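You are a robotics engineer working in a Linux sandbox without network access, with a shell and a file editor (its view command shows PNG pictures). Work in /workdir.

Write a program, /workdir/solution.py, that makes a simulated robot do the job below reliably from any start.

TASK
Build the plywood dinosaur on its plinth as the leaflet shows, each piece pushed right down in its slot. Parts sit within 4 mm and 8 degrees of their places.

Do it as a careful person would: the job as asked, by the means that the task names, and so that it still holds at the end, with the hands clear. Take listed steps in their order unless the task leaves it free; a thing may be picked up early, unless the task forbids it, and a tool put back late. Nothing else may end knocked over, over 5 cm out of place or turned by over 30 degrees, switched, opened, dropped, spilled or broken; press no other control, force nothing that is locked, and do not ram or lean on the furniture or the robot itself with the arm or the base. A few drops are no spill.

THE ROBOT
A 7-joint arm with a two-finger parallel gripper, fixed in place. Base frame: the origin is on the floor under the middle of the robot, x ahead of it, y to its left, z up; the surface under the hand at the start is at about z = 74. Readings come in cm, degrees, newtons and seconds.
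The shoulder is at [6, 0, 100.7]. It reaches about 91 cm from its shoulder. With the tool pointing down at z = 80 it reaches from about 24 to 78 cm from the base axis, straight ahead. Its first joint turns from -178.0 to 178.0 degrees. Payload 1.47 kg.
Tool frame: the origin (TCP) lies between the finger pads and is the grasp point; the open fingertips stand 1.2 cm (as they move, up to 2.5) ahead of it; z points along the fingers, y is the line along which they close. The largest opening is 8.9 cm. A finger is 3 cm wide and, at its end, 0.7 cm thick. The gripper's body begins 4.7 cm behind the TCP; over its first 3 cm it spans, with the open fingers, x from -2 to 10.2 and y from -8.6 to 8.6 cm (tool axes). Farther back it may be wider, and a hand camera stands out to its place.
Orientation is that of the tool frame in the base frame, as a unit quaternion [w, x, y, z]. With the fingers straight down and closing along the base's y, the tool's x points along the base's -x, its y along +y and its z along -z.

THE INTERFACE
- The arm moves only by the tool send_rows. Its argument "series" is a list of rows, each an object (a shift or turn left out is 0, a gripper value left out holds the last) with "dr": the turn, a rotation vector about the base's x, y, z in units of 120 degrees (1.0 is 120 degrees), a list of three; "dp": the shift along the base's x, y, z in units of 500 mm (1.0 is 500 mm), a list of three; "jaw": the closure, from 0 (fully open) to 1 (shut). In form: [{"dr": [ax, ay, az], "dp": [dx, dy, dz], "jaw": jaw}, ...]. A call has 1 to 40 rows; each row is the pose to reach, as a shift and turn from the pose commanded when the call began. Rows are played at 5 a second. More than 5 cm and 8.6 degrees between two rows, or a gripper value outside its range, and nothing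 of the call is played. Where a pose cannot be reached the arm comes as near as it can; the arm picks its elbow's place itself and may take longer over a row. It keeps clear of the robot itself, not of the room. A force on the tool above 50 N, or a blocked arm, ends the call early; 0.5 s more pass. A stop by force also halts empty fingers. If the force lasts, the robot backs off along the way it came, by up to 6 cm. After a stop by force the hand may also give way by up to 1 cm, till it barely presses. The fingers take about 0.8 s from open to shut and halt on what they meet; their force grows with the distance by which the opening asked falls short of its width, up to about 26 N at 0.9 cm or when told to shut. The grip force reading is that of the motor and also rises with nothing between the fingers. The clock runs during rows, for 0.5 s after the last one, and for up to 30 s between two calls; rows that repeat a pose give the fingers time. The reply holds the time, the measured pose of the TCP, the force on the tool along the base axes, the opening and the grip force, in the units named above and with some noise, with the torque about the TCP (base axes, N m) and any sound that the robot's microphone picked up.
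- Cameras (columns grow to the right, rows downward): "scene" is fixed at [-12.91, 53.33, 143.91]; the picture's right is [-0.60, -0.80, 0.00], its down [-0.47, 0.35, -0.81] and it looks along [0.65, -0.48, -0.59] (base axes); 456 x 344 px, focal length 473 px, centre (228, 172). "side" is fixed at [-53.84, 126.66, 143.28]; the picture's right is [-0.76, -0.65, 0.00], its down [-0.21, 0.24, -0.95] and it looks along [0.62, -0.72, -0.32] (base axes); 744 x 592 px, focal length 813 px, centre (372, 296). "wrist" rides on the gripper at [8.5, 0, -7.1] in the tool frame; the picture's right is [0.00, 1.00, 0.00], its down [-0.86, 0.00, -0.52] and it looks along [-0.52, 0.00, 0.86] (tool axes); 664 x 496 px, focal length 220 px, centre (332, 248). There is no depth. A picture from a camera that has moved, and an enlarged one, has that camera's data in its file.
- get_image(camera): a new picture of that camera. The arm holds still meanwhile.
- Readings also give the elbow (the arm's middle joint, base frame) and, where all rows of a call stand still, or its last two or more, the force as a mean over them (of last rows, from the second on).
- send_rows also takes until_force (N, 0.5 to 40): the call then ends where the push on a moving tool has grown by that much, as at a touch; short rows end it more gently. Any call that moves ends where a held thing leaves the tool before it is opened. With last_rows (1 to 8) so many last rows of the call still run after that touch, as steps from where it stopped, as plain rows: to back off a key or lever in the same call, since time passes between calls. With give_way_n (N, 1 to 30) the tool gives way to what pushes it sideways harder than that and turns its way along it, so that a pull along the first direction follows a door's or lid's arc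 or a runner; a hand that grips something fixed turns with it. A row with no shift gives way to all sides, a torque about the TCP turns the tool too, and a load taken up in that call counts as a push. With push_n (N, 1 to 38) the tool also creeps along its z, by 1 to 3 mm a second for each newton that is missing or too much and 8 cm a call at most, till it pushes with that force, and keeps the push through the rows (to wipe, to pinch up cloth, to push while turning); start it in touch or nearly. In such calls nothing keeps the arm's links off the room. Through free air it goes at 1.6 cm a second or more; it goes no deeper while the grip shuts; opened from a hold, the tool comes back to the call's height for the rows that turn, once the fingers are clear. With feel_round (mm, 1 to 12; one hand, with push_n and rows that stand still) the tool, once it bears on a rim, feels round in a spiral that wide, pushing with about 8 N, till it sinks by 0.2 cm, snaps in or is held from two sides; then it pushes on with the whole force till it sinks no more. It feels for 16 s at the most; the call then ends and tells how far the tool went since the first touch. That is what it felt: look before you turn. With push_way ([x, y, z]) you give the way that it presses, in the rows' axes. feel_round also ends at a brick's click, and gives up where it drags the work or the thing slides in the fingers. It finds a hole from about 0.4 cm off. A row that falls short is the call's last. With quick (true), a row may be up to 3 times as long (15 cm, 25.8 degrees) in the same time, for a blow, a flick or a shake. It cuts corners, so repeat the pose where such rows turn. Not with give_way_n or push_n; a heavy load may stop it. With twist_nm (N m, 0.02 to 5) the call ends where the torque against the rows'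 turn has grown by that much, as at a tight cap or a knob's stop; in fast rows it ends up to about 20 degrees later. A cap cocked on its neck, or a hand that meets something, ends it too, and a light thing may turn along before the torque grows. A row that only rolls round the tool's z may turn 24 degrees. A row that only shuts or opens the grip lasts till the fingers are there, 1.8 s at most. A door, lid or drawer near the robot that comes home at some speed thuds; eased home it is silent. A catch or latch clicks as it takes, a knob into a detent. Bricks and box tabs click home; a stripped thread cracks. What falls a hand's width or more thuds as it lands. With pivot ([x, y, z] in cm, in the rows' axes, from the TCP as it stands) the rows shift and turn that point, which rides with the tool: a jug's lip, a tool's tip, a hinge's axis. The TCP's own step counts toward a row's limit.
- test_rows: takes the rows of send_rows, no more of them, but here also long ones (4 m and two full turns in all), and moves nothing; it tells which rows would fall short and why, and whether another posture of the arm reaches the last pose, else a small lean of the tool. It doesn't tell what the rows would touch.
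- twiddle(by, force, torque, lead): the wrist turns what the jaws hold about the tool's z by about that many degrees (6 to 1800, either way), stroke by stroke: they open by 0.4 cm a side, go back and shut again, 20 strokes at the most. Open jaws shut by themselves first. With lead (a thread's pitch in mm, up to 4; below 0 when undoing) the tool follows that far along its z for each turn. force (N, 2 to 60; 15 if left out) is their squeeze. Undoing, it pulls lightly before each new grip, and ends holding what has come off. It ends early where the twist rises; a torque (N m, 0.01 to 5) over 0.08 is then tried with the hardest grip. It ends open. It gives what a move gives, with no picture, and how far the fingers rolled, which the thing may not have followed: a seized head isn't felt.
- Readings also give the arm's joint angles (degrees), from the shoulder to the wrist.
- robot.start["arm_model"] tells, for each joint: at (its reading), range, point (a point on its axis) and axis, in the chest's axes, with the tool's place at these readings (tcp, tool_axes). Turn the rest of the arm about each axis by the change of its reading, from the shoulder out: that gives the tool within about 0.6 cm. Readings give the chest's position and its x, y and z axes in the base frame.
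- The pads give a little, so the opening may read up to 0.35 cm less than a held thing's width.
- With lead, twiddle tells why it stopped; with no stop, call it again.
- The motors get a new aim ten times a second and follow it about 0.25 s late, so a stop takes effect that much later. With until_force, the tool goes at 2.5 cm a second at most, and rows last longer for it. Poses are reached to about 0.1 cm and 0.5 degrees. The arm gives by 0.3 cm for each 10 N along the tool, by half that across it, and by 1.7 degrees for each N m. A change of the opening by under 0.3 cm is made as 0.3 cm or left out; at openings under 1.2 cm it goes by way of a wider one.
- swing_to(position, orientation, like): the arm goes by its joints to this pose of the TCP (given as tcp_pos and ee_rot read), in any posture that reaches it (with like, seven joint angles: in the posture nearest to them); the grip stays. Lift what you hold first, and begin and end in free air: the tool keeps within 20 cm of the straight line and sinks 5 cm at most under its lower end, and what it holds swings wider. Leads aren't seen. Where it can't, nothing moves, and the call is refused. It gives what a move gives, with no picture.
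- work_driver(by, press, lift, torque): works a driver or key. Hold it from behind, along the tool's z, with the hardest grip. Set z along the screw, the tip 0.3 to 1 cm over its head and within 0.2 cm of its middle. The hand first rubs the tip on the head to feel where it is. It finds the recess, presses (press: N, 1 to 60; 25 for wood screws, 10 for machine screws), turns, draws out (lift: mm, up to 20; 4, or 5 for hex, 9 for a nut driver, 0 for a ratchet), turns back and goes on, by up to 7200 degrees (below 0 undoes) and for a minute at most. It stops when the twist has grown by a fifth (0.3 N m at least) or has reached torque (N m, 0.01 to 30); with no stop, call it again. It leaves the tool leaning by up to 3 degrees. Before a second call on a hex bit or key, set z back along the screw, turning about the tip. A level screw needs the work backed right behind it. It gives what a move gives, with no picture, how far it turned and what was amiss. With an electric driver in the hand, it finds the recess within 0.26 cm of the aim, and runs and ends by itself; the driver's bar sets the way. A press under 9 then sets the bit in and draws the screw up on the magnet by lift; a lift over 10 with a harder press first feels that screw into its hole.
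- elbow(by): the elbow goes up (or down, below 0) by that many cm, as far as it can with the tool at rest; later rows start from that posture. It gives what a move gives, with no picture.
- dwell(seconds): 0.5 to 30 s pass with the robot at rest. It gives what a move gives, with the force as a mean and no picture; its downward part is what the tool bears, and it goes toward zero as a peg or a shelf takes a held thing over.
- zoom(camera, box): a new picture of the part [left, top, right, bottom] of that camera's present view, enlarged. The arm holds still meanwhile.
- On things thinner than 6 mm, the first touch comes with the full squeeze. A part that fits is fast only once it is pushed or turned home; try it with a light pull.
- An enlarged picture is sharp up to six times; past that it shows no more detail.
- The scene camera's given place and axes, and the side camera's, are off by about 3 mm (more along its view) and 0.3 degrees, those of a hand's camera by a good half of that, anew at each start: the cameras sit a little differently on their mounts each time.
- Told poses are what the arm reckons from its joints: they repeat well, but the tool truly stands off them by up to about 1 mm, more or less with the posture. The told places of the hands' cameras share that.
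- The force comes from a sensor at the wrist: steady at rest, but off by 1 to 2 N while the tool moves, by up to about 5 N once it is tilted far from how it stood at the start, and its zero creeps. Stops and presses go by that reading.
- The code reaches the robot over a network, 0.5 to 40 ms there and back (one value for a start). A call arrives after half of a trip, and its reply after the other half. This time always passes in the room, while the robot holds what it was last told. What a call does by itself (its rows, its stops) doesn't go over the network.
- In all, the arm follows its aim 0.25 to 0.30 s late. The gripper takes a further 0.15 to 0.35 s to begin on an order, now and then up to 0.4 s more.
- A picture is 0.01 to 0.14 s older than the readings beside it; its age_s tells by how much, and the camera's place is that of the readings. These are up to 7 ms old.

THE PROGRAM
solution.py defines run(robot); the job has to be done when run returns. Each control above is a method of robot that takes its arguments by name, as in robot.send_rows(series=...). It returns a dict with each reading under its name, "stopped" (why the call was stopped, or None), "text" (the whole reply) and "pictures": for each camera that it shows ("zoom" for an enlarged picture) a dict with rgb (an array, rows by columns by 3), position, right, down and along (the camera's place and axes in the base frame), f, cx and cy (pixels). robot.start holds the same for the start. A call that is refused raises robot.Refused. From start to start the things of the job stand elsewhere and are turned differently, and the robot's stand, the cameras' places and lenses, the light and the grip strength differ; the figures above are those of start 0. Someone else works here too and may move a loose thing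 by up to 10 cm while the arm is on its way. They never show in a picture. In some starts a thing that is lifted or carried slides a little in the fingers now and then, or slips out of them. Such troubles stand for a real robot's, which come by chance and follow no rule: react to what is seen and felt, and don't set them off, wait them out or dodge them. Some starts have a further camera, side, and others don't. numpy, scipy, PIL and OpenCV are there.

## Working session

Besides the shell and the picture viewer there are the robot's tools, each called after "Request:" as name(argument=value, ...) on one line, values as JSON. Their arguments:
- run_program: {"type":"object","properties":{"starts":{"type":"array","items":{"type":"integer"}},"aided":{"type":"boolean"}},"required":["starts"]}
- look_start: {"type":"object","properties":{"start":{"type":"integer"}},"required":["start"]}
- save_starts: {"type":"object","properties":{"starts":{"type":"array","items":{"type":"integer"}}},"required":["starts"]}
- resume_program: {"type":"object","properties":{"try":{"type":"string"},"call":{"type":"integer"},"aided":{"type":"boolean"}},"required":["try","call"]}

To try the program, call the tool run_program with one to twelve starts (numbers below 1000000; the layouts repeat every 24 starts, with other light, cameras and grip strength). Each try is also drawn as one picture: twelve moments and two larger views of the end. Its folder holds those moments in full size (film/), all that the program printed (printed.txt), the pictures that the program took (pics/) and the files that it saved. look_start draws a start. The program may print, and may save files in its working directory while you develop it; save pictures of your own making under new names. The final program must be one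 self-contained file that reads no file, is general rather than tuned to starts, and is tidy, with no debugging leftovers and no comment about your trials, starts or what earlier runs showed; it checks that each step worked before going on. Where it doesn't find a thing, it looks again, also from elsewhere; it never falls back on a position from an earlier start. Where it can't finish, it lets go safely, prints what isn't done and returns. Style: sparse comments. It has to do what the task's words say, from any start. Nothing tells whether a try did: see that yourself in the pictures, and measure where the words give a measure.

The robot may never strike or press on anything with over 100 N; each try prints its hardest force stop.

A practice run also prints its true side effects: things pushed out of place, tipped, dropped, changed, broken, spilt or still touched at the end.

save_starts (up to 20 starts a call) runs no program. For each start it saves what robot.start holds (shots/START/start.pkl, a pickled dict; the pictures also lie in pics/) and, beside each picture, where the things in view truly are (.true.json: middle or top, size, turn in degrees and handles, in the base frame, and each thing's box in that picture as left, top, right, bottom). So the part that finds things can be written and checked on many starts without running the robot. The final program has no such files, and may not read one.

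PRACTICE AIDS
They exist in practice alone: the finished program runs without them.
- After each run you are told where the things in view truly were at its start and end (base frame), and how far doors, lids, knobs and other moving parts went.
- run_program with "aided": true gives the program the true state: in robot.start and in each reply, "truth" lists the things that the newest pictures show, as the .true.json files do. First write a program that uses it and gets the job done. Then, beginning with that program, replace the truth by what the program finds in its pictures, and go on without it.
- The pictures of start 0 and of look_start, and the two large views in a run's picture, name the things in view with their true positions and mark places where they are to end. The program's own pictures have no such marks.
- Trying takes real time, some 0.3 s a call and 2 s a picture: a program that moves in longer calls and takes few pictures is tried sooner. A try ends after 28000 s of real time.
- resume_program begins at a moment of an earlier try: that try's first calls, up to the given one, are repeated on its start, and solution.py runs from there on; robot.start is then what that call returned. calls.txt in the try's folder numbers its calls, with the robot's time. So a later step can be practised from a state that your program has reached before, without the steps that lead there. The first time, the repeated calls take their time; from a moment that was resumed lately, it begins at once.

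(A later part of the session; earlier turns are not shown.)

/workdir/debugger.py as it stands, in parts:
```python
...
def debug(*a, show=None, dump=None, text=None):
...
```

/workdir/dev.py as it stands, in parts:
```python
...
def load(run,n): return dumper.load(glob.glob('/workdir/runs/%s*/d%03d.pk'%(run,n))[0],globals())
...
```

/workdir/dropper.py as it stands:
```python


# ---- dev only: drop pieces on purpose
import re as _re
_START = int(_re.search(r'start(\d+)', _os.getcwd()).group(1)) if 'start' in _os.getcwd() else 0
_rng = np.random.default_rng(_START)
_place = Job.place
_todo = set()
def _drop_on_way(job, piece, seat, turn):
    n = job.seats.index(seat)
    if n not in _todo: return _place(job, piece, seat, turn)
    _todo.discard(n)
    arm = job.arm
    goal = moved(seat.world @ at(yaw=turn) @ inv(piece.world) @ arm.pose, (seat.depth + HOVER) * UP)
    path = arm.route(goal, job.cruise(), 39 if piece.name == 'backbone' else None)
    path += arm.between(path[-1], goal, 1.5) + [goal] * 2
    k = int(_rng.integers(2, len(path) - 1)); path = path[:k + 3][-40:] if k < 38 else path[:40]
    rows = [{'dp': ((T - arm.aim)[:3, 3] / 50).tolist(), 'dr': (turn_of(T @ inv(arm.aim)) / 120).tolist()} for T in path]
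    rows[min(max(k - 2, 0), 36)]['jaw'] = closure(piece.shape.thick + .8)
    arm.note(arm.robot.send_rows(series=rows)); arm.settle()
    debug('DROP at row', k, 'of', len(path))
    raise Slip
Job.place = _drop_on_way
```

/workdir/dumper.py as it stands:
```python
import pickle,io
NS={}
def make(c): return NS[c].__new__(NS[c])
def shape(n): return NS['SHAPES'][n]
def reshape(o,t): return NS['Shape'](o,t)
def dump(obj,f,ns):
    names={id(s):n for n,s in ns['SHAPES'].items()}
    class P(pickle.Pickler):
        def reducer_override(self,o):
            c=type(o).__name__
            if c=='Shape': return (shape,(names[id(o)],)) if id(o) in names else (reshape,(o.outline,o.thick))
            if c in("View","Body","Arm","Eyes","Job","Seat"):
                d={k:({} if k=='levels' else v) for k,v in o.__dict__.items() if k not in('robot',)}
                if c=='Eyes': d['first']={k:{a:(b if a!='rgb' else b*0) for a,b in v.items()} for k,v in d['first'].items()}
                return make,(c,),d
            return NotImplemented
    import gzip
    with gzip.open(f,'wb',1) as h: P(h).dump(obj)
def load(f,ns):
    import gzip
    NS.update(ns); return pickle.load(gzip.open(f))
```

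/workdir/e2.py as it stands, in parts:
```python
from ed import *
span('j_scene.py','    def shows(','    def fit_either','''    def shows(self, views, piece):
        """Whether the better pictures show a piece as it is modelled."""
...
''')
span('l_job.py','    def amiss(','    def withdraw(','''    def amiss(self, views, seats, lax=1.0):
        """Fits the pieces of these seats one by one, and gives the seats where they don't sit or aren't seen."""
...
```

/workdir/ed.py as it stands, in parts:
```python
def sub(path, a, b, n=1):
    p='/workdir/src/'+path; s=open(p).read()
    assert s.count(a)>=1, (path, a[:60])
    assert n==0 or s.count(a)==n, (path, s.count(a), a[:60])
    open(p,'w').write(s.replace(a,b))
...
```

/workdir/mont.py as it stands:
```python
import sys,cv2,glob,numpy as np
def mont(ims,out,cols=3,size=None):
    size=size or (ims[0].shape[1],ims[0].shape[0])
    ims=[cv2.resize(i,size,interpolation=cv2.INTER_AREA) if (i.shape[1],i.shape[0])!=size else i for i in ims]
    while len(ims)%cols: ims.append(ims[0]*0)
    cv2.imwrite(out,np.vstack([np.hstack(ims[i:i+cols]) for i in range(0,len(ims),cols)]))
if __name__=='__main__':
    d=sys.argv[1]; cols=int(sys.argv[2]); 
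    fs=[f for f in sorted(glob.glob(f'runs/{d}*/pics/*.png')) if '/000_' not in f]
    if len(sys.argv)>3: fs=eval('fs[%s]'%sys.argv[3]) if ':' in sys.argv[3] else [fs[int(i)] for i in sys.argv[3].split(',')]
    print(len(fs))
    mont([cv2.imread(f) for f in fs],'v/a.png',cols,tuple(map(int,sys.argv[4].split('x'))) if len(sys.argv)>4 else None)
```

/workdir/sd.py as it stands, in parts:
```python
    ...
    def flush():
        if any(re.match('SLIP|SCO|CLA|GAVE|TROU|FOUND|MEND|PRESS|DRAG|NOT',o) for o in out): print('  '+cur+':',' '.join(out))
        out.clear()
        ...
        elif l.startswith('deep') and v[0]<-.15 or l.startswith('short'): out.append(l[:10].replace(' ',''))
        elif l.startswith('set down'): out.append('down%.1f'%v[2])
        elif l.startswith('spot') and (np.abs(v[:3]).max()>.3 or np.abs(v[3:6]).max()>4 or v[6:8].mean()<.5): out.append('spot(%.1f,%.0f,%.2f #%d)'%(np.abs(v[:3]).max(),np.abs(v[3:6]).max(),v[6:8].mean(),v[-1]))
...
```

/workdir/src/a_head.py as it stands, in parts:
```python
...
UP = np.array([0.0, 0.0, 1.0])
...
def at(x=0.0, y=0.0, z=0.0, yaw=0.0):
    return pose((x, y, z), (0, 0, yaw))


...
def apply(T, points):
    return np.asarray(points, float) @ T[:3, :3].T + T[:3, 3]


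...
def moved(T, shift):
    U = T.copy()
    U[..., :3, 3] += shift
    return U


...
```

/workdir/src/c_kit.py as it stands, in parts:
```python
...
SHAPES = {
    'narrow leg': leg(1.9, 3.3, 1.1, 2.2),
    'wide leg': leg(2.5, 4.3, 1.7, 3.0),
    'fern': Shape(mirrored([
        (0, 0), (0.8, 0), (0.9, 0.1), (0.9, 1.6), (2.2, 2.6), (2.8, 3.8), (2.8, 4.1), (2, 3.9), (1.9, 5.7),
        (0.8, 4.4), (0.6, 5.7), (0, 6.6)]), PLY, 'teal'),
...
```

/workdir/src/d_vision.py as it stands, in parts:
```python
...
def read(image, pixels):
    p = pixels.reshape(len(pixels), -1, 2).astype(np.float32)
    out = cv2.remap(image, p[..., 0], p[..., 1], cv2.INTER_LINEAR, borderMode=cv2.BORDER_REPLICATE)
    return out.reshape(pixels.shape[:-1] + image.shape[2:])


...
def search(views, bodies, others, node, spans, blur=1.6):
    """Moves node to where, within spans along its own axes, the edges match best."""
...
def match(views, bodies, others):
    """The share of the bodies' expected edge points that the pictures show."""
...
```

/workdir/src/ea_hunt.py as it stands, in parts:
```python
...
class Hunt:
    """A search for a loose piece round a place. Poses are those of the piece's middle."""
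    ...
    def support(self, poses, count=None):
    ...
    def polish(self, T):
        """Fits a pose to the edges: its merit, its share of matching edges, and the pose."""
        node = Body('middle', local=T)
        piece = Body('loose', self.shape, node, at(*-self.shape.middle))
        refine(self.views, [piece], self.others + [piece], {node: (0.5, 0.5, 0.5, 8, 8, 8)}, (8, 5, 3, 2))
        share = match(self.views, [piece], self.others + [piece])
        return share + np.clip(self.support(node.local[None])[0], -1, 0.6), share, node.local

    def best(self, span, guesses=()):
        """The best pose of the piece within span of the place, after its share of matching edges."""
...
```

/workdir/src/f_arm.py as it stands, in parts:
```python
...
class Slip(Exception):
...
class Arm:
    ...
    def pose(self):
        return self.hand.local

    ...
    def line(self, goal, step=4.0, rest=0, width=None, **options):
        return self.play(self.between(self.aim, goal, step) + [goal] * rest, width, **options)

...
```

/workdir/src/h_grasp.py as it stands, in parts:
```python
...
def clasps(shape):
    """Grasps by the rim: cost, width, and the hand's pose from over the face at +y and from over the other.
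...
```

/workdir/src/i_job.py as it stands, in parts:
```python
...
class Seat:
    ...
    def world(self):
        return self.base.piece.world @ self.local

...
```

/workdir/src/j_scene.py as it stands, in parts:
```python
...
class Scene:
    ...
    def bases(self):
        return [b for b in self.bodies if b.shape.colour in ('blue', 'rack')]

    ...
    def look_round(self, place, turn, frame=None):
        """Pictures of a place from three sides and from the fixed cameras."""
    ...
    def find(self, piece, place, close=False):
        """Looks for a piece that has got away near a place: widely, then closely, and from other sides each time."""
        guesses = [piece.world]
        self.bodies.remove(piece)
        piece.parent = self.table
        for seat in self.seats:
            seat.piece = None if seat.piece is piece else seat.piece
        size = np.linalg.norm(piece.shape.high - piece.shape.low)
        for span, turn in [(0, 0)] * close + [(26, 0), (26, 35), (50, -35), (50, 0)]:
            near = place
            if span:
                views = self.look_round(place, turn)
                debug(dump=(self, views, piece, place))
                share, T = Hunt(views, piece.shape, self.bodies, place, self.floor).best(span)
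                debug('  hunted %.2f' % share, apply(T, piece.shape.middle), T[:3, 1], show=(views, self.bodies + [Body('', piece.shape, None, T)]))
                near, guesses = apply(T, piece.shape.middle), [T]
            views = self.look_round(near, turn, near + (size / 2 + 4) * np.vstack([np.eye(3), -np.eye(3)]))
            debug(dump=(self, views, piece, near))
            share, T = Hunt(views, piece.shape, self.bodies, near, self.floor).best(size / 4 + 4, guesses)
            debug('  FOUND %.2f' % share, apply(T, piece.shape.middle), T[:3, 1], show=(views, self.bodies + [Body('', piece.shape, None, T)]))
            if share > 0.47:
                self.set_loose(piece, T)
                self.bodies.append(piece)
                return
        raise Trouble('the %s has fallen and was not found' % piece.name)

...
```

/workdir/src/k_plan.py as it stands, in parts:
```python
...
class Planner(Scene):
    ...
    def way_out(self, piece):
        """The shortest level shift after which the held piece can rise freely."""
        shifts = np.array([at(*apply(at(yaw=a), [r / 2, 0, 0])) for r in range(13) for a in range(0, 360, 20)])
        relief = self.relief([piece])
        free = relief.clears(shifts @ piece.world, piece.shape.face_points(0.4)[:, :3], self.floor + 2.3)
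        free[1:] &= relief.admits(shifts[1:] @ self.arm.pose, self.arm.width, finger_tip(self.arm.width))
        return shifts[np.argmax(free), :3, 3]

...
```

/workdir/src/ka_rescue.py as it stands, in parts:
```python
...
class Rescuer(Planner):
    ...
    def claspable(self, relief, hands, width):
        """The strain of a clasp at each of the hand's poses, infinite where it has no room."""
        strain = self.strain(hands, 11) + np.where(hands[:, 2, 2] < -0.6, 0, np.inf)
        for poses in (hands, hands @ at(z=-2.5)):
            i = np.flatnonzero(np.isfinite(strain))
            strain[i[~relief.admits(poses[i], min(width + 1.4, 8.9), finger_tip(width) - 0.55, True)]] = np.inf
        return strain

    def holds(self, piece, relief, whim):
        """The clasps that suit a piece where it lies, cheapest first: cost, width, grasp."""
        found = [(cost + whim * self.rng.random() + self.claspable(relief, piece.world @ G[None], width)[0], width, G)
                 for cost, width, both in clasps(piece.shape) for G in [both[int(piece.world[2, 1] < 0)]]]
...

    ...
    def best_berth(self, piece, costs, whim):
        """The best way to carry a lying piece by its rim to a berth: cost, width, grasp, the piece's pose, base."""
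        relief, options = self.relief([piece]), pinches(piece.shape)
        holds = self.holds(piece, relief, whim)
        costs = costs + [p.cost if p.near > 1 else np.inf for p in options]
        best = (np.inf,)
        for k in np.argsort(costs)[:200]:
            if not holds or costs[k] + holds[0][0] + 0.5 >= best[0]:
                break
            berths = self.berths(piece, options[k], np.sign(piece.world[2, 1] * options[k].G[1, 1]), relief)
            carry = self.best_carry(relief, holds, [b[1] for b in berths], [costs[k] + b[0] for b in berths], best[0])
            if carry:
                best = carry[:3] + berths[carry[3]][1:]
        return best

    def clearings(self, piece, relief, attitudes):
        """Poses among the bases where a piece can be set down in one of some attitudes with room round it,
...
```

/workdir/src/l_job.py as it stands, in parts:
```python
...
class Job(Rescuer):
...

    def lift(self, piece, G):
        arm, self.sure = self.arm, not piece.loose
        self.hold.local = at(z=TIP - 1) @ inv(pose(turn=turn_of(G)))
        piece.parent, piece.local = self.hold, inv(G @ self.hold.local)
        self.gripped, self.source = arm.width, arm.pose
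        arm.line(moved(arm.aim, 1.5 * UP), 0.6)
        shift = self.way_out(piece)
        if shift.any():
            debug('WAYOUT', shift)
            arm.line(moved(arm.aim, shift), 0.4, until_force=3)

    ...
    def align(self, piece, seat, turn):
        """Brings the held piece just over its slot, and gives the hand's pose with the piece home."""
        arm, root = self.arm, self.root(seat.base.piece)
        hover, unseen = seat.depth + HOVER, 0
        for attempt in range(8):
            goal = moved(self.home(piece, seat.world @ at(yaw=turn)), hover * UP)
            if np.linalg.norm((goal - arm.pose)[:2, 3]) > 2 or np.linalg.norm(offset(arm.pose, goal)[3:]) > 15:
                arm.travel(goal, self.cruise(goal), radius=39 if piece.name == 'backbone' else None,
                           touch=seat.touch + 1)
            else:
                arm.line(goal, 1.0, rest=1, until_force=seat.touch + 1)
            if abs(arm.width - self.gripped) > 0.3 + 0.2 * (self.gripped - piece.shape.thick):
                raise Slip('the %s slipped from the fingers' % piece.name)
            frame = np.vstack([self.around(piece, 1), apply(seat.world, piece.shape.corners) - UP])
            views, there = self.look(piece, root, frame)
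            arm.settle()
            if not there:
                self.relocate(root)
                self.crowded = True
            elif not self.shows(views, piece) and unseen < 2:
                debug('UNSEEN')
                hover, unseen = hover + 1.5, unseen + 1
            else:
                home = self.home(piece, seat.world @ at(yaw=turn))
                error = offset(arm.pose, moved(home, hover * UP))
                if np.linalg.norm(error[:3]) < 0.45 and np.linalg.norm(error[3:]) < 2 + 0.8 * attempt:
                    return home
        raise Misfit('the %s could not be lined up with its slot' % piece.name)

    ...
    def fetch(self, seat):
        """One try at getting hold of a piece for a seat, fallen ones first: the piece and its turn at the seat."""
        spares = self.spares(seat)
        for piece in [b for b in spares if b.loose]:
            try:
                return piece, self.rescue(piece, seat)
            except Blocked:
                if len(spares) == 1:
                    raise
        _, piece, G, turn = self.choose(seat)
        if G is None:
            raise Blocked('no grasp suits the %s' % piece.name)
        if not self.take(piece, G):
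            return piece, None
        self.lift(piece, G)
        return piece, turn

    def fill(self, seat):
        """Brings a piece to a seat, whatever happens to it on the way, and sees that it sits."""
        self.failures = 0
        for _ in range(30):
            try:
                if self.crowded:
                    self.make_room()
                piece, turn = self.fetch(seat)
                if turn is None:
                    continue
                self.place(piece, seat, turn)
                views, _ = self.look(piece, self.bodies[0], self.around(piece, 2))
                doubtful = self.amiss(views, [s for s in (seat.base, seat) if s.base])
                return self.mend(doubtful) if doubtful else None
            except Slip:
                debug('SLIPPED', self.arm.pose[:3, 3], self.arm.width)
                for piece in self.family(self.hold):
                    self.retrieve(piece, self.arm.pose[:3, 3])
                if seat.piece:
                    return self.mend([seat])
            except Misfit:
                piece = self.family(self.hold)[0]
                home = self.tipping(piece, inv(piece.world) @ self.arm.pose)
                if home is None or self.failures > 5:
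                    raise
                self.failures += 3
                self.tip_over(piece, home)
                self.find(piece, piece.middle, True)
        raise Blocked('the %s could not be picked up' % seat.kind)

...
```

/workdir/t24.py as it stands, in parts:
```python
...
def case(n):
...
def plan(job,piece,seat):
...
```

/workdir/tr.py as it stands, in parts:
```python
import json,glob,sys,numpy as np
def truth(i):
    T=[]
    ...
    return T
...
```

View /workdir/v/a.png

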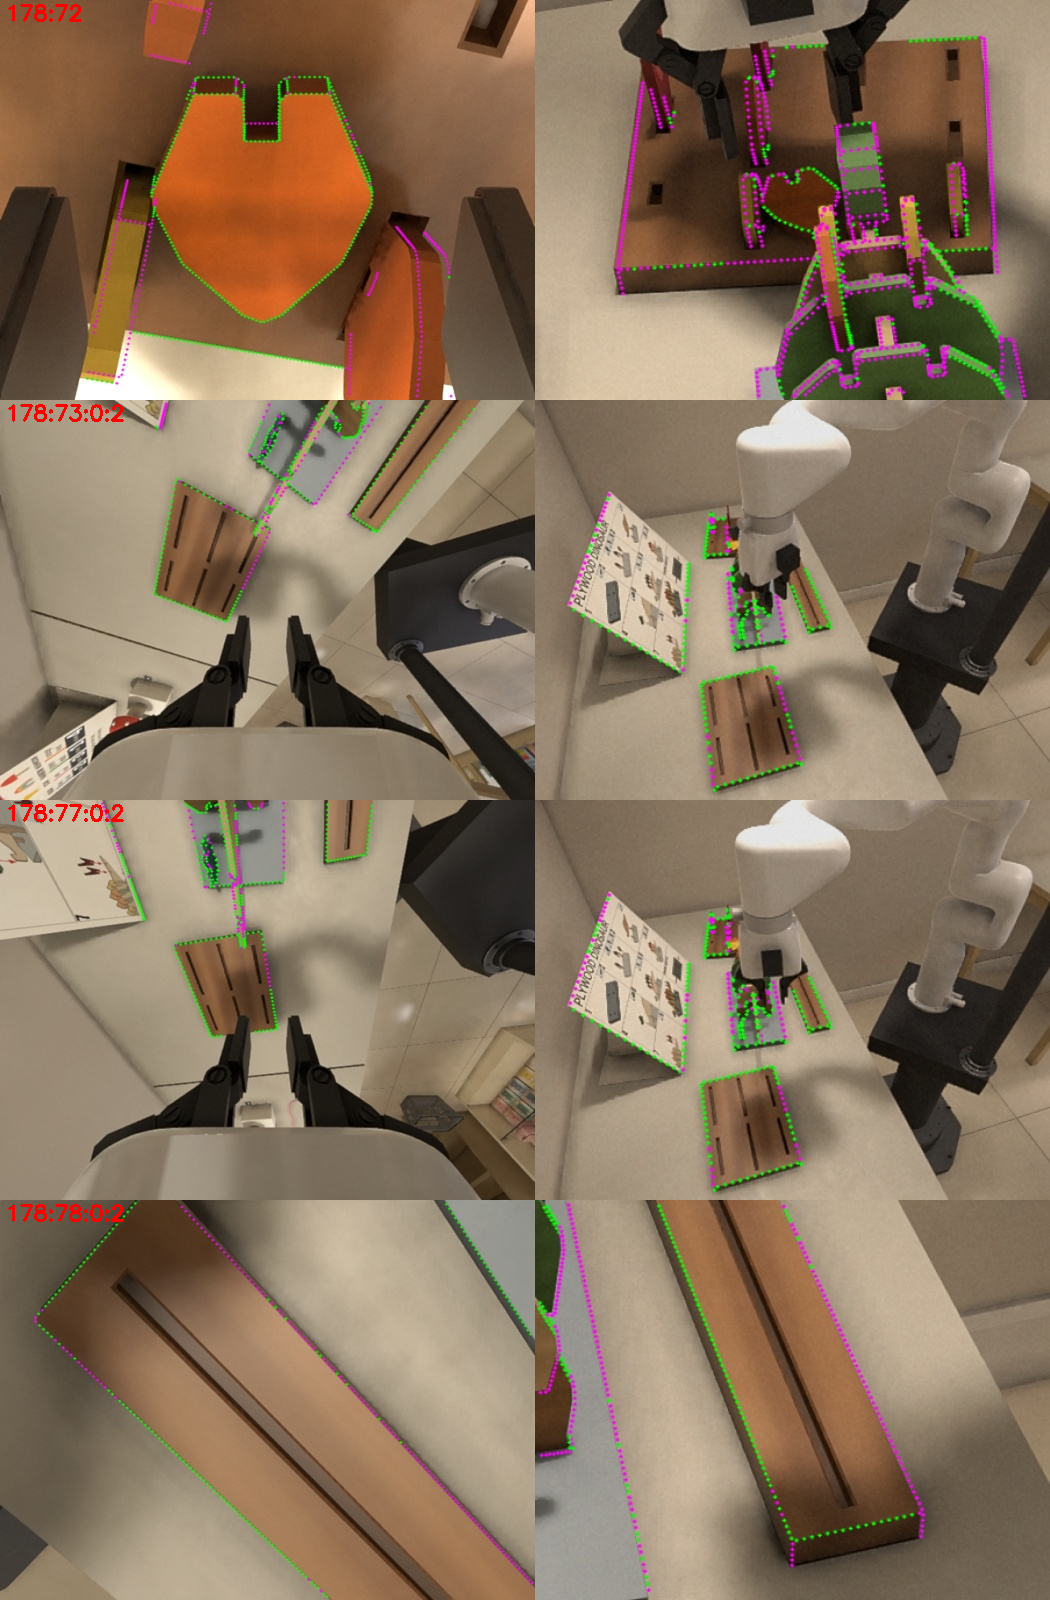

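```bash
cd /workdir && cat > t30.py <<'EOF'
"""share and support of the close hunts"""
from dev import *
import re,os
for d in sorted(glob.glob('runs/03[78]*')):
    for l in open(d+'/log.txt'):
        if 'FOUND' not in l: continue
        n=int(re.findall(r'\[(\d+)\]\s*$',l)[0]); v=[float(x) for x in re.findall(r'-?\d+\.\d*',l)]
        try: job,views,piece,near=dumper.load(d+'/d%03d.pk'%n,globals())
        except Exception as e: continue
        if v[0]>.75: continue
        for b in job.bodies: b.shape=SHAPES[b.name]
        sh=SHAPES[piece.name]; size=np.linalg.norm(sh.high-sh.low)
        h=Hunt(views,sh,job.bodies,near,job.floor); share,T=h.best(size/4+4)
        print(os.path.basename(d),n,piece.name,'%.2f %.2f sup %.2f'%(v[0],share,h.support((T@at(*sh.middle))[None])[0]),'d%.1f'%np.linalg.norm(apply(T,sh.middle)-v[1:4]),flush=True)
EOF
timeout 560 python3 t30.py | sort -k9 -n | awk '{print $1,$2,$3,$(NF-4),$(NF-3),$(NF-1),$NF}' | sort -k6 -n | head -40
```

```text
038_start178 78 orange 0.59 0.05 -0.01 d12.8
037_start194 26 backbone 0.36 0.21 0.00 d35.8
038_start178 74 orange 0.00 0.00 0.00 d0.0
038_start178 76 orange 0.34 0.00 0.00 d12.6
038_start150 35 small 0.64 0.64 0.14 d0.0
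038_start178 114 tail 0.62 0.62 0.26 d0.0
038_start178 58 yellow 0.72 0.71 0.27 d0.0
038_start149 34 small 0.64 0.63 0.30 d0.0
038_start177 49 yellow 0.63 0.63 0.34 d0.0
038_start179 46 yellow 0.64 0.64 0.35 d0.0
038_start179 51 yellow 0.63 0.63 0.35 d0.0
037_start192 39 backbone 0.66 0.66 0.37 d0.0
037_start193 9 wide 0.67 0.67 0.37 d0.0
038_start179 61 orange 0.67 0.67 0.37 d0.0
037_start193 20 narrow 0.72 0.72 0.40 d0.0
038_start175 66 yellow 0.62 0.62 0.40 d0.0
038_start179 7 wide 0.75 0.75 0.40 d0.0
038_start175 56 yellow 0.57 0.57 0.41 d0.0
038_start175 62 yellow 0.53 0.53 0.43 d0.0
038_start149 113 small 0.59 0.59 0.44 d0.0
038_start175 135 tail 0.50 0.50 0.44 d0.0
038_start176 61 yellow 0.72 0.72 0.44 d0.0
038_start177 76 tail 0.71 0.71 0.44 d0.0
038_start150 59 small 0.72 0.72 0.45 d0.0
038_start175 68 yellow 0.69 0.68 0.45 d0.0
038_start175 119 orange 0.60 0.60 0.46 d0.0
038_start175 53 yellow 0.59 0.58 0.47 d0.0
038_start175 64 yellow 0.62 0.62 0.48 d0.0
038_start175 72 yellow 0.60 0.60 0.48 d0.0
038_start175 45 yellow 0.57 0.57 0.49 d0.0
038_start175 48 yellow 0.62 0.62 0.49 d0.0
038_start175 58 yellow 0.66 0.66 0.49 d0.0
038_start149 107 small 0.63 0.63 0.50 d0.0
038_start149 104 small 0.62 0.62 0.51 d0.0
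038_start150 51 large 0.75 0.75 0.51 d0.0
038_start175 44 yellow 0.53 0.53 0.51 d0.0
038_start175 49 yellow 0.62 0.62 0.51 d0.0
038_start175 54 yellow 0.61 0.61 0.51 d0.0
038_start149 105 small 0.60 0.60 0.52 d0.0
038_start149 42 large 0.55 0.55 0.52 d0.0
```

```bash
cd /workdir && cat > e1.py <<'EOF'
from ed import *
sub('ea_hunt.py', '''        share = match(self.views, [piece], self.others + [piece])
        return share + np.clip(self.support(node.local[None])[0], -1, 0.6), share, node.local''',
'''        support = self.support(node.local[None])[0]
        share = match(self.views, [piece], self.others + [piece]) * (support > 0.07)
        return share + np.clip(support, -1, 0.6), share, node.local''')
sub('j_scene.py', '''        """Looks for a piece that has got away near a place: widely, then closely, and from other sides each time."""''',
'''        """Looks for a piece that has got away: near a place from changing sides, then round each base."""''')
sub('j_scene.py', '''        for span, turn in [(0, 0)] * close + [(26, 0), (26, 35), (50, -35), (50, 0)]:
            near = place
            if span:
                views = self.look_round(place, turn)
                debug(dump=(self, views, piece, place))
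                share, T = Hunt(views, piece.shape, self.bodies, place, self.floor).best(span)''',
'''        middles = sorted((b.middle for b in self.bases()), key=lambda m: np.linalg.norm(m - place))
        rounds = [(place, 0, 0)] * close + [(place, 26, 0), (place, 26, 35)]
        for near, span, turn in rounds + [(m, 30, -35) for m in middles] + [(place, 50, 0)]:
            if span:
                views = self.look_round(near, turn)
                debug(dump=(self, views, piece, near))
                share, T = Hunt(views, piece.shape, self.bodies, near, self.floor).best(span)''')
sub('l_job.py', '''        arm.line(moved(arm.aim, 1.5 * UP), 0.6)
        shift = self.way_out(piece)''', '''        arm.line(moved(arm.aim, 1.5 * UP), 0.6)
        self.check_grip(piece)
        shift = self.way_out(piece)''')
sub('l_job.py', '''    def lift(self, piece, G):''', '''    def check_grip(self, piece):
        if abs(self.arm.width - self.gripped) > 0.3 + 0.2 * (self.gripped - piece.shape.thick):
            raise Slip('the %s slipped from the fingers' % piece.name)

    def lift(self, piece, G):''')
sub('l_job.py', '''            if abs(arm.width - self.gripped) > 0.3 + 0.2 * (self.gripped - piece.shape.thick):
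                raise Slip('the %s slipped from the fingers' % piece.name)
            frame =''', '''            self.check_grip(piece)
            frame =''')
sub('l_job.py', '''                debug('SLIPPED', self.arm.pose[:3, 3], self.arm.width)
''', '''                debug('SLIPPED', self.arm.pose[:3, 3], self.arm.width)
                self.failures += not self.sure
''')
sub('l_job.py', '''            except Blocked:
                if len(spares) == 1:
                    raise
''', '''            except Blocked:
                if len(spares) == 1 and self.failures > 3:
                    raise
                if len(spares) == 1:
                    self.failures += 2
                    self.find(piece, piece.middle, True)
                    return piece, None
''')
sub('ka_rescue.py', '''        holds = self.holds(piece, relief, whim)
        for R in [np.eye(4)] * (piece.shape.thick > 1) + [pose(turn=(90 * np.sign(piece.world[2, 1]), 0, 0))]:
            places, costs = self.clearings(piece, relief, [R])
''', '''        holds, thick = self.holds(piece, relief, whim), piece.shape.thick > 1
        flat = pose(turn=(90 * np.sign(piece.world[2, 1]), 0, 0))
        for R in [np.eye(4)] * thick + [flat]:
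            places, costs = self.clearings(piece, relief, [R])
            if thick and R is flat:
                uprights = [(width, G) for _, width, both in clasps(piece.shape)
                            for G in [both[int(piece.world[2, 1] < 0)]] if G[2, 2] < -0.6]
                costs += np.min([self.claspable(relief, places @ G, width) for width, G in uprights], 0).clip(0, 9)
''')
EOF
python3 e1.py; cat ed.py; sed -i "s/'SLIP|SCO/'DRAG|dragged|SLIP|SCO/" sd.py; sed -i "s/        elif l.startswith('set down'): out.append('down%.1f'%v\[2\])/&\n        elif l.startswith('dragged'): out.append('dragged%.1f'%np.hypot(v[0],v[1]))/" sd.py
cat > t31.py <<'EOF'
from t24 import *
import time
for f in sorted(glob.glob('v/cases/*.pk')):
    n=os.path.basename(f)[:-3]; job,piece,seat=case(n)
    if piece.name=='head':
        t=time.time(); print(n,plan(job,piece,seat),'%.1f'%(time.time()-t),flush=True)
print(sum(G[2,2]<-.6 for c in clasps(SHAPES['head']) for G in c[2][:1]),len(clasps(SHAPES['head'])))
EOF
timeout 500 python3 t31.py; cat dropper.py main_drop.py > v/m.py; sh build.sh dev v/m.py
```

```text
def sub(path, a, b, n=1):
    p='/workdir/src/'+path; s=open(p).read()
    assert s.count(a)>=1, (path, a[:60])
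    assert n==0 or s.count(a)==n, (path, s.count(a), a[:60])
    open(p,'w').write(s.replace(a,b))
def span(path, a, b, new):
    """replace from a up to (not including) b; b None = to the end"""
    p='/workdir/src/'+path; s=open(p).read()
    i=s.index(a); j=len(s) if b is None else s.index(b,i+1)
    open(p,'w').write(s[:i]+new+s[j:])
033_148_025_2 S2 1.2
033_149_022_1 BRING 1.9
033_149_025_2 STAND 0.7
033_149_032_3 STAND 0.7
033_149_042_4 STAND 0.7
033_149_044_5 STAND 0.7
033_150_024_1 STAND 0.5
033_150_027_2 STAND 0.6
033_192_039_6 S2 0.0
033_194_030_3 TIP 0.2
037_192_047_7 TIP 0.1
037_192_049_8 TIP 0.1
037_192_051_9 BRING 1.4
037_192_053_10 BRING 1.4
037_192_055_11 STAND 0.8
037_192_057_12 S2 0.0
037_193_052_6 S2 0.0
038_148_023_1 S2 0.1
038_149_023_1 BRING 1.3
038_149_025_2 STAND 0.7
038_149_027_3 S2 0.0
038_150_024_1 BRING 1.4
038_150_026_2 STAND 0.7
038_150_028_3 S2 0.1
old03 S1 0.0
old11 S1 0.0
old22 S1 0.1
old29 S1 0.1
old34 S1 0.0
old42 BRING 1.6
70 1220
```

Request:
run_program(starts=[177], aided=true)

```text
start 177: the program ran to its end; ended at 1310 s after 681 calls; force stops 0; side effects: none; picture: runs/041_start177/film.png
truly, at the start (base frame, cm): dinosaur plinth middle [53.8, 1.9, 75.0], turned -92.0 degrees; narrow leg piece middle [57.2, 38.0, 78.8], turned -83.0 degrees; wide leg piece middle [58.5, 26.5, 78.8], turned -83.0 degrees; backbone piece middle [34.3, 3.9, 79.4], turned -82.0 degrees; head piece middle [31.0, 29.6, 75.7], turned -153.0 degrees; small rib piece middle [44.4, 36.0, 78.3], turned -83.0 degrees; yellow back plate middle [41.7, -23.7, 77.1], turned -88.0 degrees; yellow back plate middle [47.5, -30.9, 77.1], turned -88.0 degrees; large rib piece middle [50.8, 37.0, 79.0], turned -83.0 degrees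; orange back plate middle [42.0, -31.2, 77.7], turned -88.0 degrees; orange back plate middle [47.2, -23.5, 77.7], turned -88.0 degrees; large rib piece middle [52.1, 25.5, 79.0], turned -83.0 degrees; orange back plate middle [47.9, -38.4, 77.7], turned -88.0 degrees; orange back plate middle [53.0, -30.7, 77.7], turned -88.0 degrees; small rib piece middle [45.6, 25.1, 78.3], turned -83.0 degrees; yellow back plate middle [42.4, -38.7, 77.1], turned -88.0 degrees
truly, at the end (base frame, cm): dinosaur plinth middle [53.7, 1.9, 75.0], turned -93.0 degrees; narrow leg piece middle [54.2, 11.9, 78.8], turned 177.0 degrees; wide leg piece middle [53.4, -3.1, 78.8], turned 177.0 degrees; backbone piece middle [53.6, 0.0, 84.3], turned -93.0 degrees; head piece middle [54.6, 20.8, 84.8], turned -93.0 degrees; small rib piece middle [54.0, 9.3, 84.8], turned 177.0 degrees; yellow back plate middle [51.5, -5.6, 89.3], turned -93.0 degrees; yellow back plate middle [55.9, 9.2, 88.2], turned 87.0 degrees; large rib piece middle [53.8, 4.3, 85.8], turned 178.0 degrees; orange back plate middle [55.6, 4.3, 90.5], turned 88.0 degrees; orange back plate middle [55.4, -0.7, 90.9], turned -92.0 degrees; large rib piece middle [53.6, -0.6, 86.2], turned 178.0 degrees; orange back plate middle [52.0, 4.4, 90.5], turned 87.0 degrees; orange back plate middle [51.8, -0.6, 90.9], turned 88.0 degrees; small rib piece middle [53.3, -5.6, 85.9], turned 178.0 degrees; yellow back plate middle [52.3, 9.5, 88.2], turned 87.0 degrees
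Not finished: the arm was held up on its way (out of reach).
Still to be fitted: tail spikes, tail spikes
```

```bash
cd /workdir && python3 sd.py 041; tail -32 runs/041_start177/log.txt | cut -c1-260; tail -5 runs/041_start177/texts.txt | cut -c1-900
```

```text
== 041_start177
  yellow plate: SLIP@191 FOUND(0.79 z0.3 s0 #42) DRAG@207 down-0.1 dragged4.1 FOUND(0.71 z0.3 s0 #44) CLASP(3.4)@225 STOP(ng left the tool; the commanded pose is now the measured one) SLIP@236 FOUND(0.87 z0.3 s0 #47) DRAG@252 down-0.1 dragged8.0 FOUND(0.92 z0.3 s0 #49) DRAG@270 down-0.1 dragged8.0 FOUND(0.91 z0.3 s0 #51) CLASP(4.0)@288 hold(0.7,22 #53) down0.0 SCOOP35@314 OK
  yellow plate: SLIP@346 FOUND(0.68 z4.3 s89 #63) SCOOP0@362 spot(0.0,0,0.34 #64) OK
  orange plate: SLIP@412 FOUND(0.90 z4.6 s90 #75) SCOOP0@428 OK
  orange plate: SLIP@478 FOUND(0.79 z2.8 s90 #87) DRAG@494 down0.0 dragged8.0 FOUND(0.61 z0.3 s0 #89) DRAG@512 down-0.1 dragged8.1 FOUND(0.72 z0.3 s0 #91) CLASP(4.0)@530 down-0.0 SCOOP35@552 OK
  tail spikes: SLIP@623 FOUND(0.85 z0.3 s0 #110) CLASP(3.6)@639 TIP@667 GAVEUP the arm was held up on its way (out of reach) TROUBLE the arm was held up on its way (out of reach)
  657   either [0.76] 
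  657   fit hold [ 0.02  0.01 -0.01  0.07  0.02  0.11] root [ 0.    0.01 -0.    0.26] piece [0. 0. 0. 0. 0. 0.] [0.76 0.79 0.86 0.43] [114]
  658 play 16 {'until_force': 2.0} None off [-0.52 -0.24 13.48] F [-0.2  0.1  0.3] w 3.56 None 
  659   either [0.77] 
  659   fit hold [-0.05  0.01  0.01  0.08  0.05  0.06] root [ 0.    0.01 -0.    0.05] piece [0. 0. 0. 0. 0. 0.] [0.77 0.76 0.85 0.37] [115]
  660 play 15 {'until_force': 2.0} None off [-0.61 -0.   13.  ] F [-0.1  0.   0.5] w 3.56 None 
  661   either [0.78] 
  661   fit hold [ 0.04  0.04 -0.03  0.   -0.17 -0.02] root [-0.   -0.    0.   -0.18] piece [0. 0. 0. 0. 0. 0.] [0.77 0.78 0.87 0.34] [116]
  662 play 15 {'until_force': 2.0} None off [-0.66 -0.08 11.98] F [-0.1  0.2  0.6] w 3.56 None 
  663   either [0.77] 
  663   fit hold [ 0.   -0.02  0.02  0.12  0.09  0.04] root [ 0.   -0.01  0.    0.18] piece [0. 0. 0. 0. 0. 0.] [0.76 0.78 0.84 0.32] [117]
  664 play 13 {'until_force': 2.0} None off [-0.72 -0.12 11.42] F [-0.3 -0.1  0. ] w 3.56 None 
  665   either [0.76] 
  665   fit hold [-0.02 -0.    0.04  0.09  0.01  0.08] root [-0.35 -0.05  0.   -0.22] piece [0. 0. 0. 0. 0. 0.] [0.76 0.79 0.83 0.33] [118]
  666 play 13 {'until_force': 2.0} None off [-0.89 -0.56 10.42] F [-0.1  0.   0.5] w 3.56 None 
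  667   either [0.76] 
  667   fit hold [-0.02  0.01 -0.03  0.04  0.07  0.05] root [-0.02  0.05 -0.    0.1 ] piece [0. 0. 0. 0. 0. 0.] [0.77 0.77 0.77 0.34] [119]
  667 TIP tail spikes [ 49.1  -42.22  81.99 -77.78  42.    -0.     0.  ] 
  668 ELBOW [36.5, 110.4, -122.7, 130.8, -92.2, -86.7, 175.2] 
  669 play 14 {} None off [-1.6   7.71  0.05] F [-0.3 -0.1  0. ] w 3.56 None 
  670 play 8 {} None off [-0.98  0.47 -2.58] F [-0.3 -0.4  0. ] w 3.56 None 
  671 ELBOW [23.2, 85.5, -133.8, 112.0, -103.4, -94.8, 175.2] 
  673 play 7 {} None off [ 6.92 -5.46 -0.9 ] F [-0.4 -0.2  0. ] w 3.56 None 
  674 ELBOW [22.9, 82.8, -134.5, 109.4, -105.3, -94.8, 175.6] 
  676 play 9 {} None off [-2.01  7.38  3.98] F [-0.3 -0.1  0.2] w 3.56 None 
  676 GAVEUP the arm was held up on its way (out of reach) 
  676 TROUBLE the arm was held up on its way (out of reach) 
  677 ELBOW [22.9, 82.4, -134.1, 110.1, -104.7, -94.6, 175.4] 
  678 play 14 {} None off [-0.03 -0.04  0.05] F [-0.3 -0.4  0.1] w 3.56 None 
  679 play 26 {'until_force': 4.0} None off [0.05 0.03 1.15] F [-0.2 -0.3  0.1] w 3.6 stopped in row 25: the force on the tool changed by as much as was asked; the commanded pose now lies on the row's line, as far along as the tool got 
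  680 play 1 {} 4.8 off [0. 0. 0.] F [-0.4 -0.2 -0.2] w 4.76 None 
  681 play 12 {} None off [-0.06  0.02  0.04] F [-0.5 -0.2 -0.2] w 4.76 None 
clock: 1291.4 | tcp_pos: [40.36, -25.62, 107.16] | ee_rot: [-0.157, -0.673, 0.678, -0.249] | wrist_force: [-0.3, -0.1, 0.2] | moment: [0.02, -0.04, 0.04] | gripper_width: 3.56 | finger_force: 27.5 | joint angles: [22.9, 82.3, -134.1, 110.1, -104.7, -94.6, 175.4] | elbow: [33.81, 7.6, 108.2] | out of reach, approached as far as the arm can: row 1 (row 1: joint 6, 7 at its end (1 is at the shoulder); short by 0.9 cm and 5.0 degrees) | joints allow a turn about the tool's z of: [0.0, -360.0] | chest position: [-0.0, 0.0, 100.7] | chest axes: [[1.0, 0.0, 0.0], [0.0, 1.0, 0.0], [0.0, 0.0, 1.0]]
clock: 1295.8 | tcp_pos: [44.89, -16.11, 100.79] | ee_rot: [-0.013, 0.933, 0.039, 0.357] | wrist_force: [-0.3, -0.4, 0.1] | moment: [0.03, -0.03, 0.06] | gripper_width: 3.56 | finger_force: 28.1 | joint angles: [46.8, 39.4, -112.4, 134.1, -97.4, -75.7, 73.6] | elbow: [21.21, 9.12, 124.59] | joints allow a turn about the tool's z of: [100.0, -260.0] | chest position: [-0.0, 0.0, 100.7] | chest axes: [[1.0, 0.0, 0.0], [0.0, 1.0, 0.0], [0.0, 0.0, 1.0]]
clock: 1306.2 | tcp_pos: [44.97, -16.04, 76.99] | ee_rot: [-0.013, 0.933, 0.038, 0.357] | wrist_force: [-0.2, -0.3, 0.1] | moment: [0.02, -0.02, 0.05] | gripper_width: 3.6 | finger_force: 27.6 | joint angles: [12.5, 51.0, -58.0, 149.0, -55.6, -74.1, 31.3] | elbow: [30.9, 1.0, 117.01] | joints allow a turn about the tool's z of: [320.0, -220.0] | chest position: [-0.0, 0.0, 100.7] | chest axes: [[1.0, 0.0, 0.0], [0.0, 1.0, 0.0], [0.0, 0.0, 1.0]] | stopped in row 25: the force on the tool changed by as much as was asked; the commanded pose now lies on the row's line, as far along as the tool got
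clock: 1307.3 | tcp_pos: [44.97, -16.04, 76.99] | ee_rot: [-0.013, 0.933, 0.038, 0.357] | wrist_force: [-0.4, -0.2, -0.2] | mean force: [-0.4, -0.27, 0.11] | moment: [0.02, -0.07, 0.05] | gripper_width: 4.76 | finger_force: 0.1 | joint angles: [12.5, 51.0, -58.0, 149.0, -55.6, -74.1, 31.3] | elbow: [30.9, 1.0, 117.01] | joints allow a turn about the tool's z of: [320.0, -220.0] | chest position: [-0.0, 0.0, 100.7] | chest axes: [[1.0, 0.0, 0.0], [0.0, 1.0, 0.0], [0.0, 0.0, 1.0]]
clock: 1310.3 | tcp_pos: [44.91, -16.02, 100.75] | ee_rot: [-0.013, 0.933, 0.038, 0.357] | wrist_force: [-0.5, -0.2, -0.2] | moment: [0.01, -0.09, 0.04] | gripper_width: 4.76 | finger_force: 0.1 | joint angles: [48.8, 36.6, -112.9, 134.1, -99.0, -72.8, 74.2] | elbow: [20.11, 8.71, 125.39] | joints allow a turn about the tool's z of: [100.0, -260.0] | chest position: [-0.01, 0.01, 100.7] | chest axes: [[1.0, 0.0, 0.0001], [0.0, 1.0, -0.0001], [-0.0001, 0.0001, 1.0]]
```

```bash
cd /workdir && cat > tj.py <<'EOF'
"""tj.py RUN_startN from to: poses and joints"""
import sys,re
d='runs/'+sys.argv[1]; a,b=int(sys.argv[2]),int(sys.argv[3])
T=open(d+'/texts.txt').read().split('\n'); k=0
for l in open(d+'/log.txt'):
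    n=int(l[:5]); s=l[6:].strip()
    if s.startswith('play') or s.startswith('UNW'):
        t=T[k]; k+=1
        if a<=n<=b:
            g=lambda key:(re.search(key+r': (\[[^\]]*\])',t) or [0,''])[1]
            print(n,s[:8],g('tcp_pos'),g('joint angles'),'elbow',g('elbow'),(re.search(r'out of reach.*?(\(.*?cm)',t) or [0,''])[1][:90])
    elif a<=n<=b and re.match('[A-Z]{3}|presented',s): print(n,s[:170])
EOF
python3 tj.py 041_start177 636 668; grep -c "out of reach" runs/03[5-9]*/texts.txt runs/04*/texts.txt
```

```text
636 play 13  [45.55, -17.48, 103.0] [-20.0, -9.2, -3.5, 116.6, -0.7, 72.3, 0.8] elbow [6.3, -0.51, 130.49] 
638 play 13  [37.57, -19.54, 103.06] [-32.0, -20.8, 0.1, 127.1, 0.3, 73.7, 79.6] elbow [1.4, 2.89, 129.99] 
639 FOUND 0.85 [ 45.52 -17.44  74.3 ] [0.01 0.   1.  ] [110]
639 CLASP tail spikes 3.6444444444444444 [-0.49  2.57  1.82] [ 0. -0.  1.] [ 42.13 -22.48  76.86  26.79   0.   -42.     0.  ]
640 play 17  [43.29, -16.28, 100.63] [8.8, -45.0, -41.2, 158.2, -11.0, 22.3, -28.0] elbow [-11.21, -6.2, 124.19] 
641 play 22  [43.25, -16.22, 79.76] [69.1, -34.2, -110.0, 165.7, -4.5, -25.0, -52.0] elbow [4.2, -18.5, 123.89] 
644 play 2 { [43.23, -16.22, 78.75] [72.7, -36.0, -113.8, 165.2, -4.0, -27.0, -53.8] elbow [4.88, -19.5, 123.11] 
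645 play 4 { [44.46, -16.13, 77.37] [79.8, -39.1, -119.0, 162.4, -2.3, -29.2, -55.9] elbow [6.91, -20.9, 121.81] 
646 play 13  [45.14, -16.05, 76.72] [83.2, -40.6, -121.2, 161.0, -1.2, -30.4, -56.7] elbow [8.0, -21.51, 121.2] 
647 play 2 { [44.92, -16.11, 76.81] [82.3, -40.3, -120.8, 161.4, -1.6, -30.1, -56.7] elbow [7.7, -21.41, 121.31] 
648 play 1 { [44.92, -16.07, 76.84] [82.3, -40.3, -120.7, 161.4, -1.5, -30.2, -56.6] elbow [7.7, -21.41, 121.31] 
649 play 3 { [44.86, -16.15, 78.27] [78.4, -37.4, -116.5, 162.3, -1.8, -27.5, -54.4] elbow [6.69, -20.19, 122.62] 
650 ELBOW [98.8, -26.4, -144.0, 159.6, -36.8, -32.3, -19.6]
651 play 19  [41.09, -23.77, 100.75] [26.2, 102.7, -136.8, 119.7, -99.2, -94.8, 175.4] elbow [33.99, 9.7, 98.0] 
652 play 22  [41.17, -23.56, 99.62] [27.3, 103.8, -135.6, 121.0, -98.5, -94.3, 175.2] elbow [33.78, 10.2, 97.32] (row 2: joint 6, 7 at its end (1 is at the shoulder); short by 0.9 cm
654 play 21  [41.0, -23.66, 96.83] [28.1, 108.9, -133.9, 124.3, -95.3, -94.5, 175.8] elbow [33.3, 10.3, 94.59] (row 4: joint 6, 7 at its end (1 is at the shoulder); short by 1.0 cm
656 play 18  [40.87, -23.68, 95.0] [28.6, 111.6, -132.3, 126.3, -92.9, -94.9, 175.5] elbow [32.91, 10.3, 93.2] (row 3: joint 6, 7 at its end (1 is at the shoulder); short by 1.0 cm
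658 play 16  [40.78, -23.8, 94.07] [29.4, 112.5, -131.0, 127.6, -91.8, -94.3, 175.2] elbow [32.72, 10.5, 92.6] (row 2: joint 6, 7 at its end (1 is at the shoulder); short by 1.0 cm
660 play 15  [40.7, -23.62, 93.59] [30.1, 113.2, -130.5, 128.2, -91.5, -94.2, 175.4] elbow [32.5, 10.7, 92.31] (row 1: joint 6, 7 at its end (1 is at the shoulder); short by 0.5 cm
662 play 15  [40.64, -23.63, 92.53] [30.4, 115.1, -129.7, 128.9, -90.2, -94.4, 175.3] elbow [32.11, 10.7, 91.29] (row 2: joint 6, 7 at its end (1 is at the shoulder); short by 0.8 cm
664 play 13  [40.58, -23.7, 91.99] [30.9, 115.7, -128.8, 129.5, -89.6, -94.1, 175.5] elbow [32.0, 10.8, 90.9] (row 1: joint 2, 6, 7 at its end (1 is at the shoulder); short by 0.4 cm
666 play 13  [40.42, -23.77, 91.0] [30.9, 117.5, -128.1, 130.8, -87.6, -94.8, 175.2] elbow [31.68, 10.59, 89.99] (row 2: joint 2, 6, 7 at its end (1 is at the shoulder); short by 1.0 cm
667 TIP tail spikes [ 49.1  -42.22  81.99 -77.78  42.    -0.     0.  ]
668 ELBOW [36.5, 110.4, -122.7, 130.8, -92.2, -86.7, 175.2]
runs/035_start220/texts.txt:0
runs/036_start216/texts.txt:0
runs/036_start217/texts.txt:0
runs/036_start218/texts.txt:0
runs/036_start219/texts.txt:0
runs/036_start221/texts.txt:0
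runs/036_start222/texts.txt:0
runs/036_start223/texts.txt:0
runs/036_start224/texts.txt:0
runs/036_start225/texts.txt:0
runs/036_start226/texts.txt:0
runs/036_start227/texts.txt:0
runs/037_start192/texts.txt:0
runs/037_start193/texts.txt:0
runs/037_start194/texts.txt:0
runs/038_start148/texts.txt:0
runs/038_start149/texts.txt:5
runs/038_start150/texts.txt:0
runs/038_start175/texts.txt:1
runs/038_start176/texts.txt:3
runs/038_start177/texts.txt:2
runs/038_start178/texts.txt:0
runs/038_start179/texts.txt:9
runs/039_start148/texts.txt:0
runs/039_start149/texts.txt:0
runs/040_start148/texts.txt:4
runs/040_start149/texts.txt:0
runs/041_start177/texts.txt:12
```

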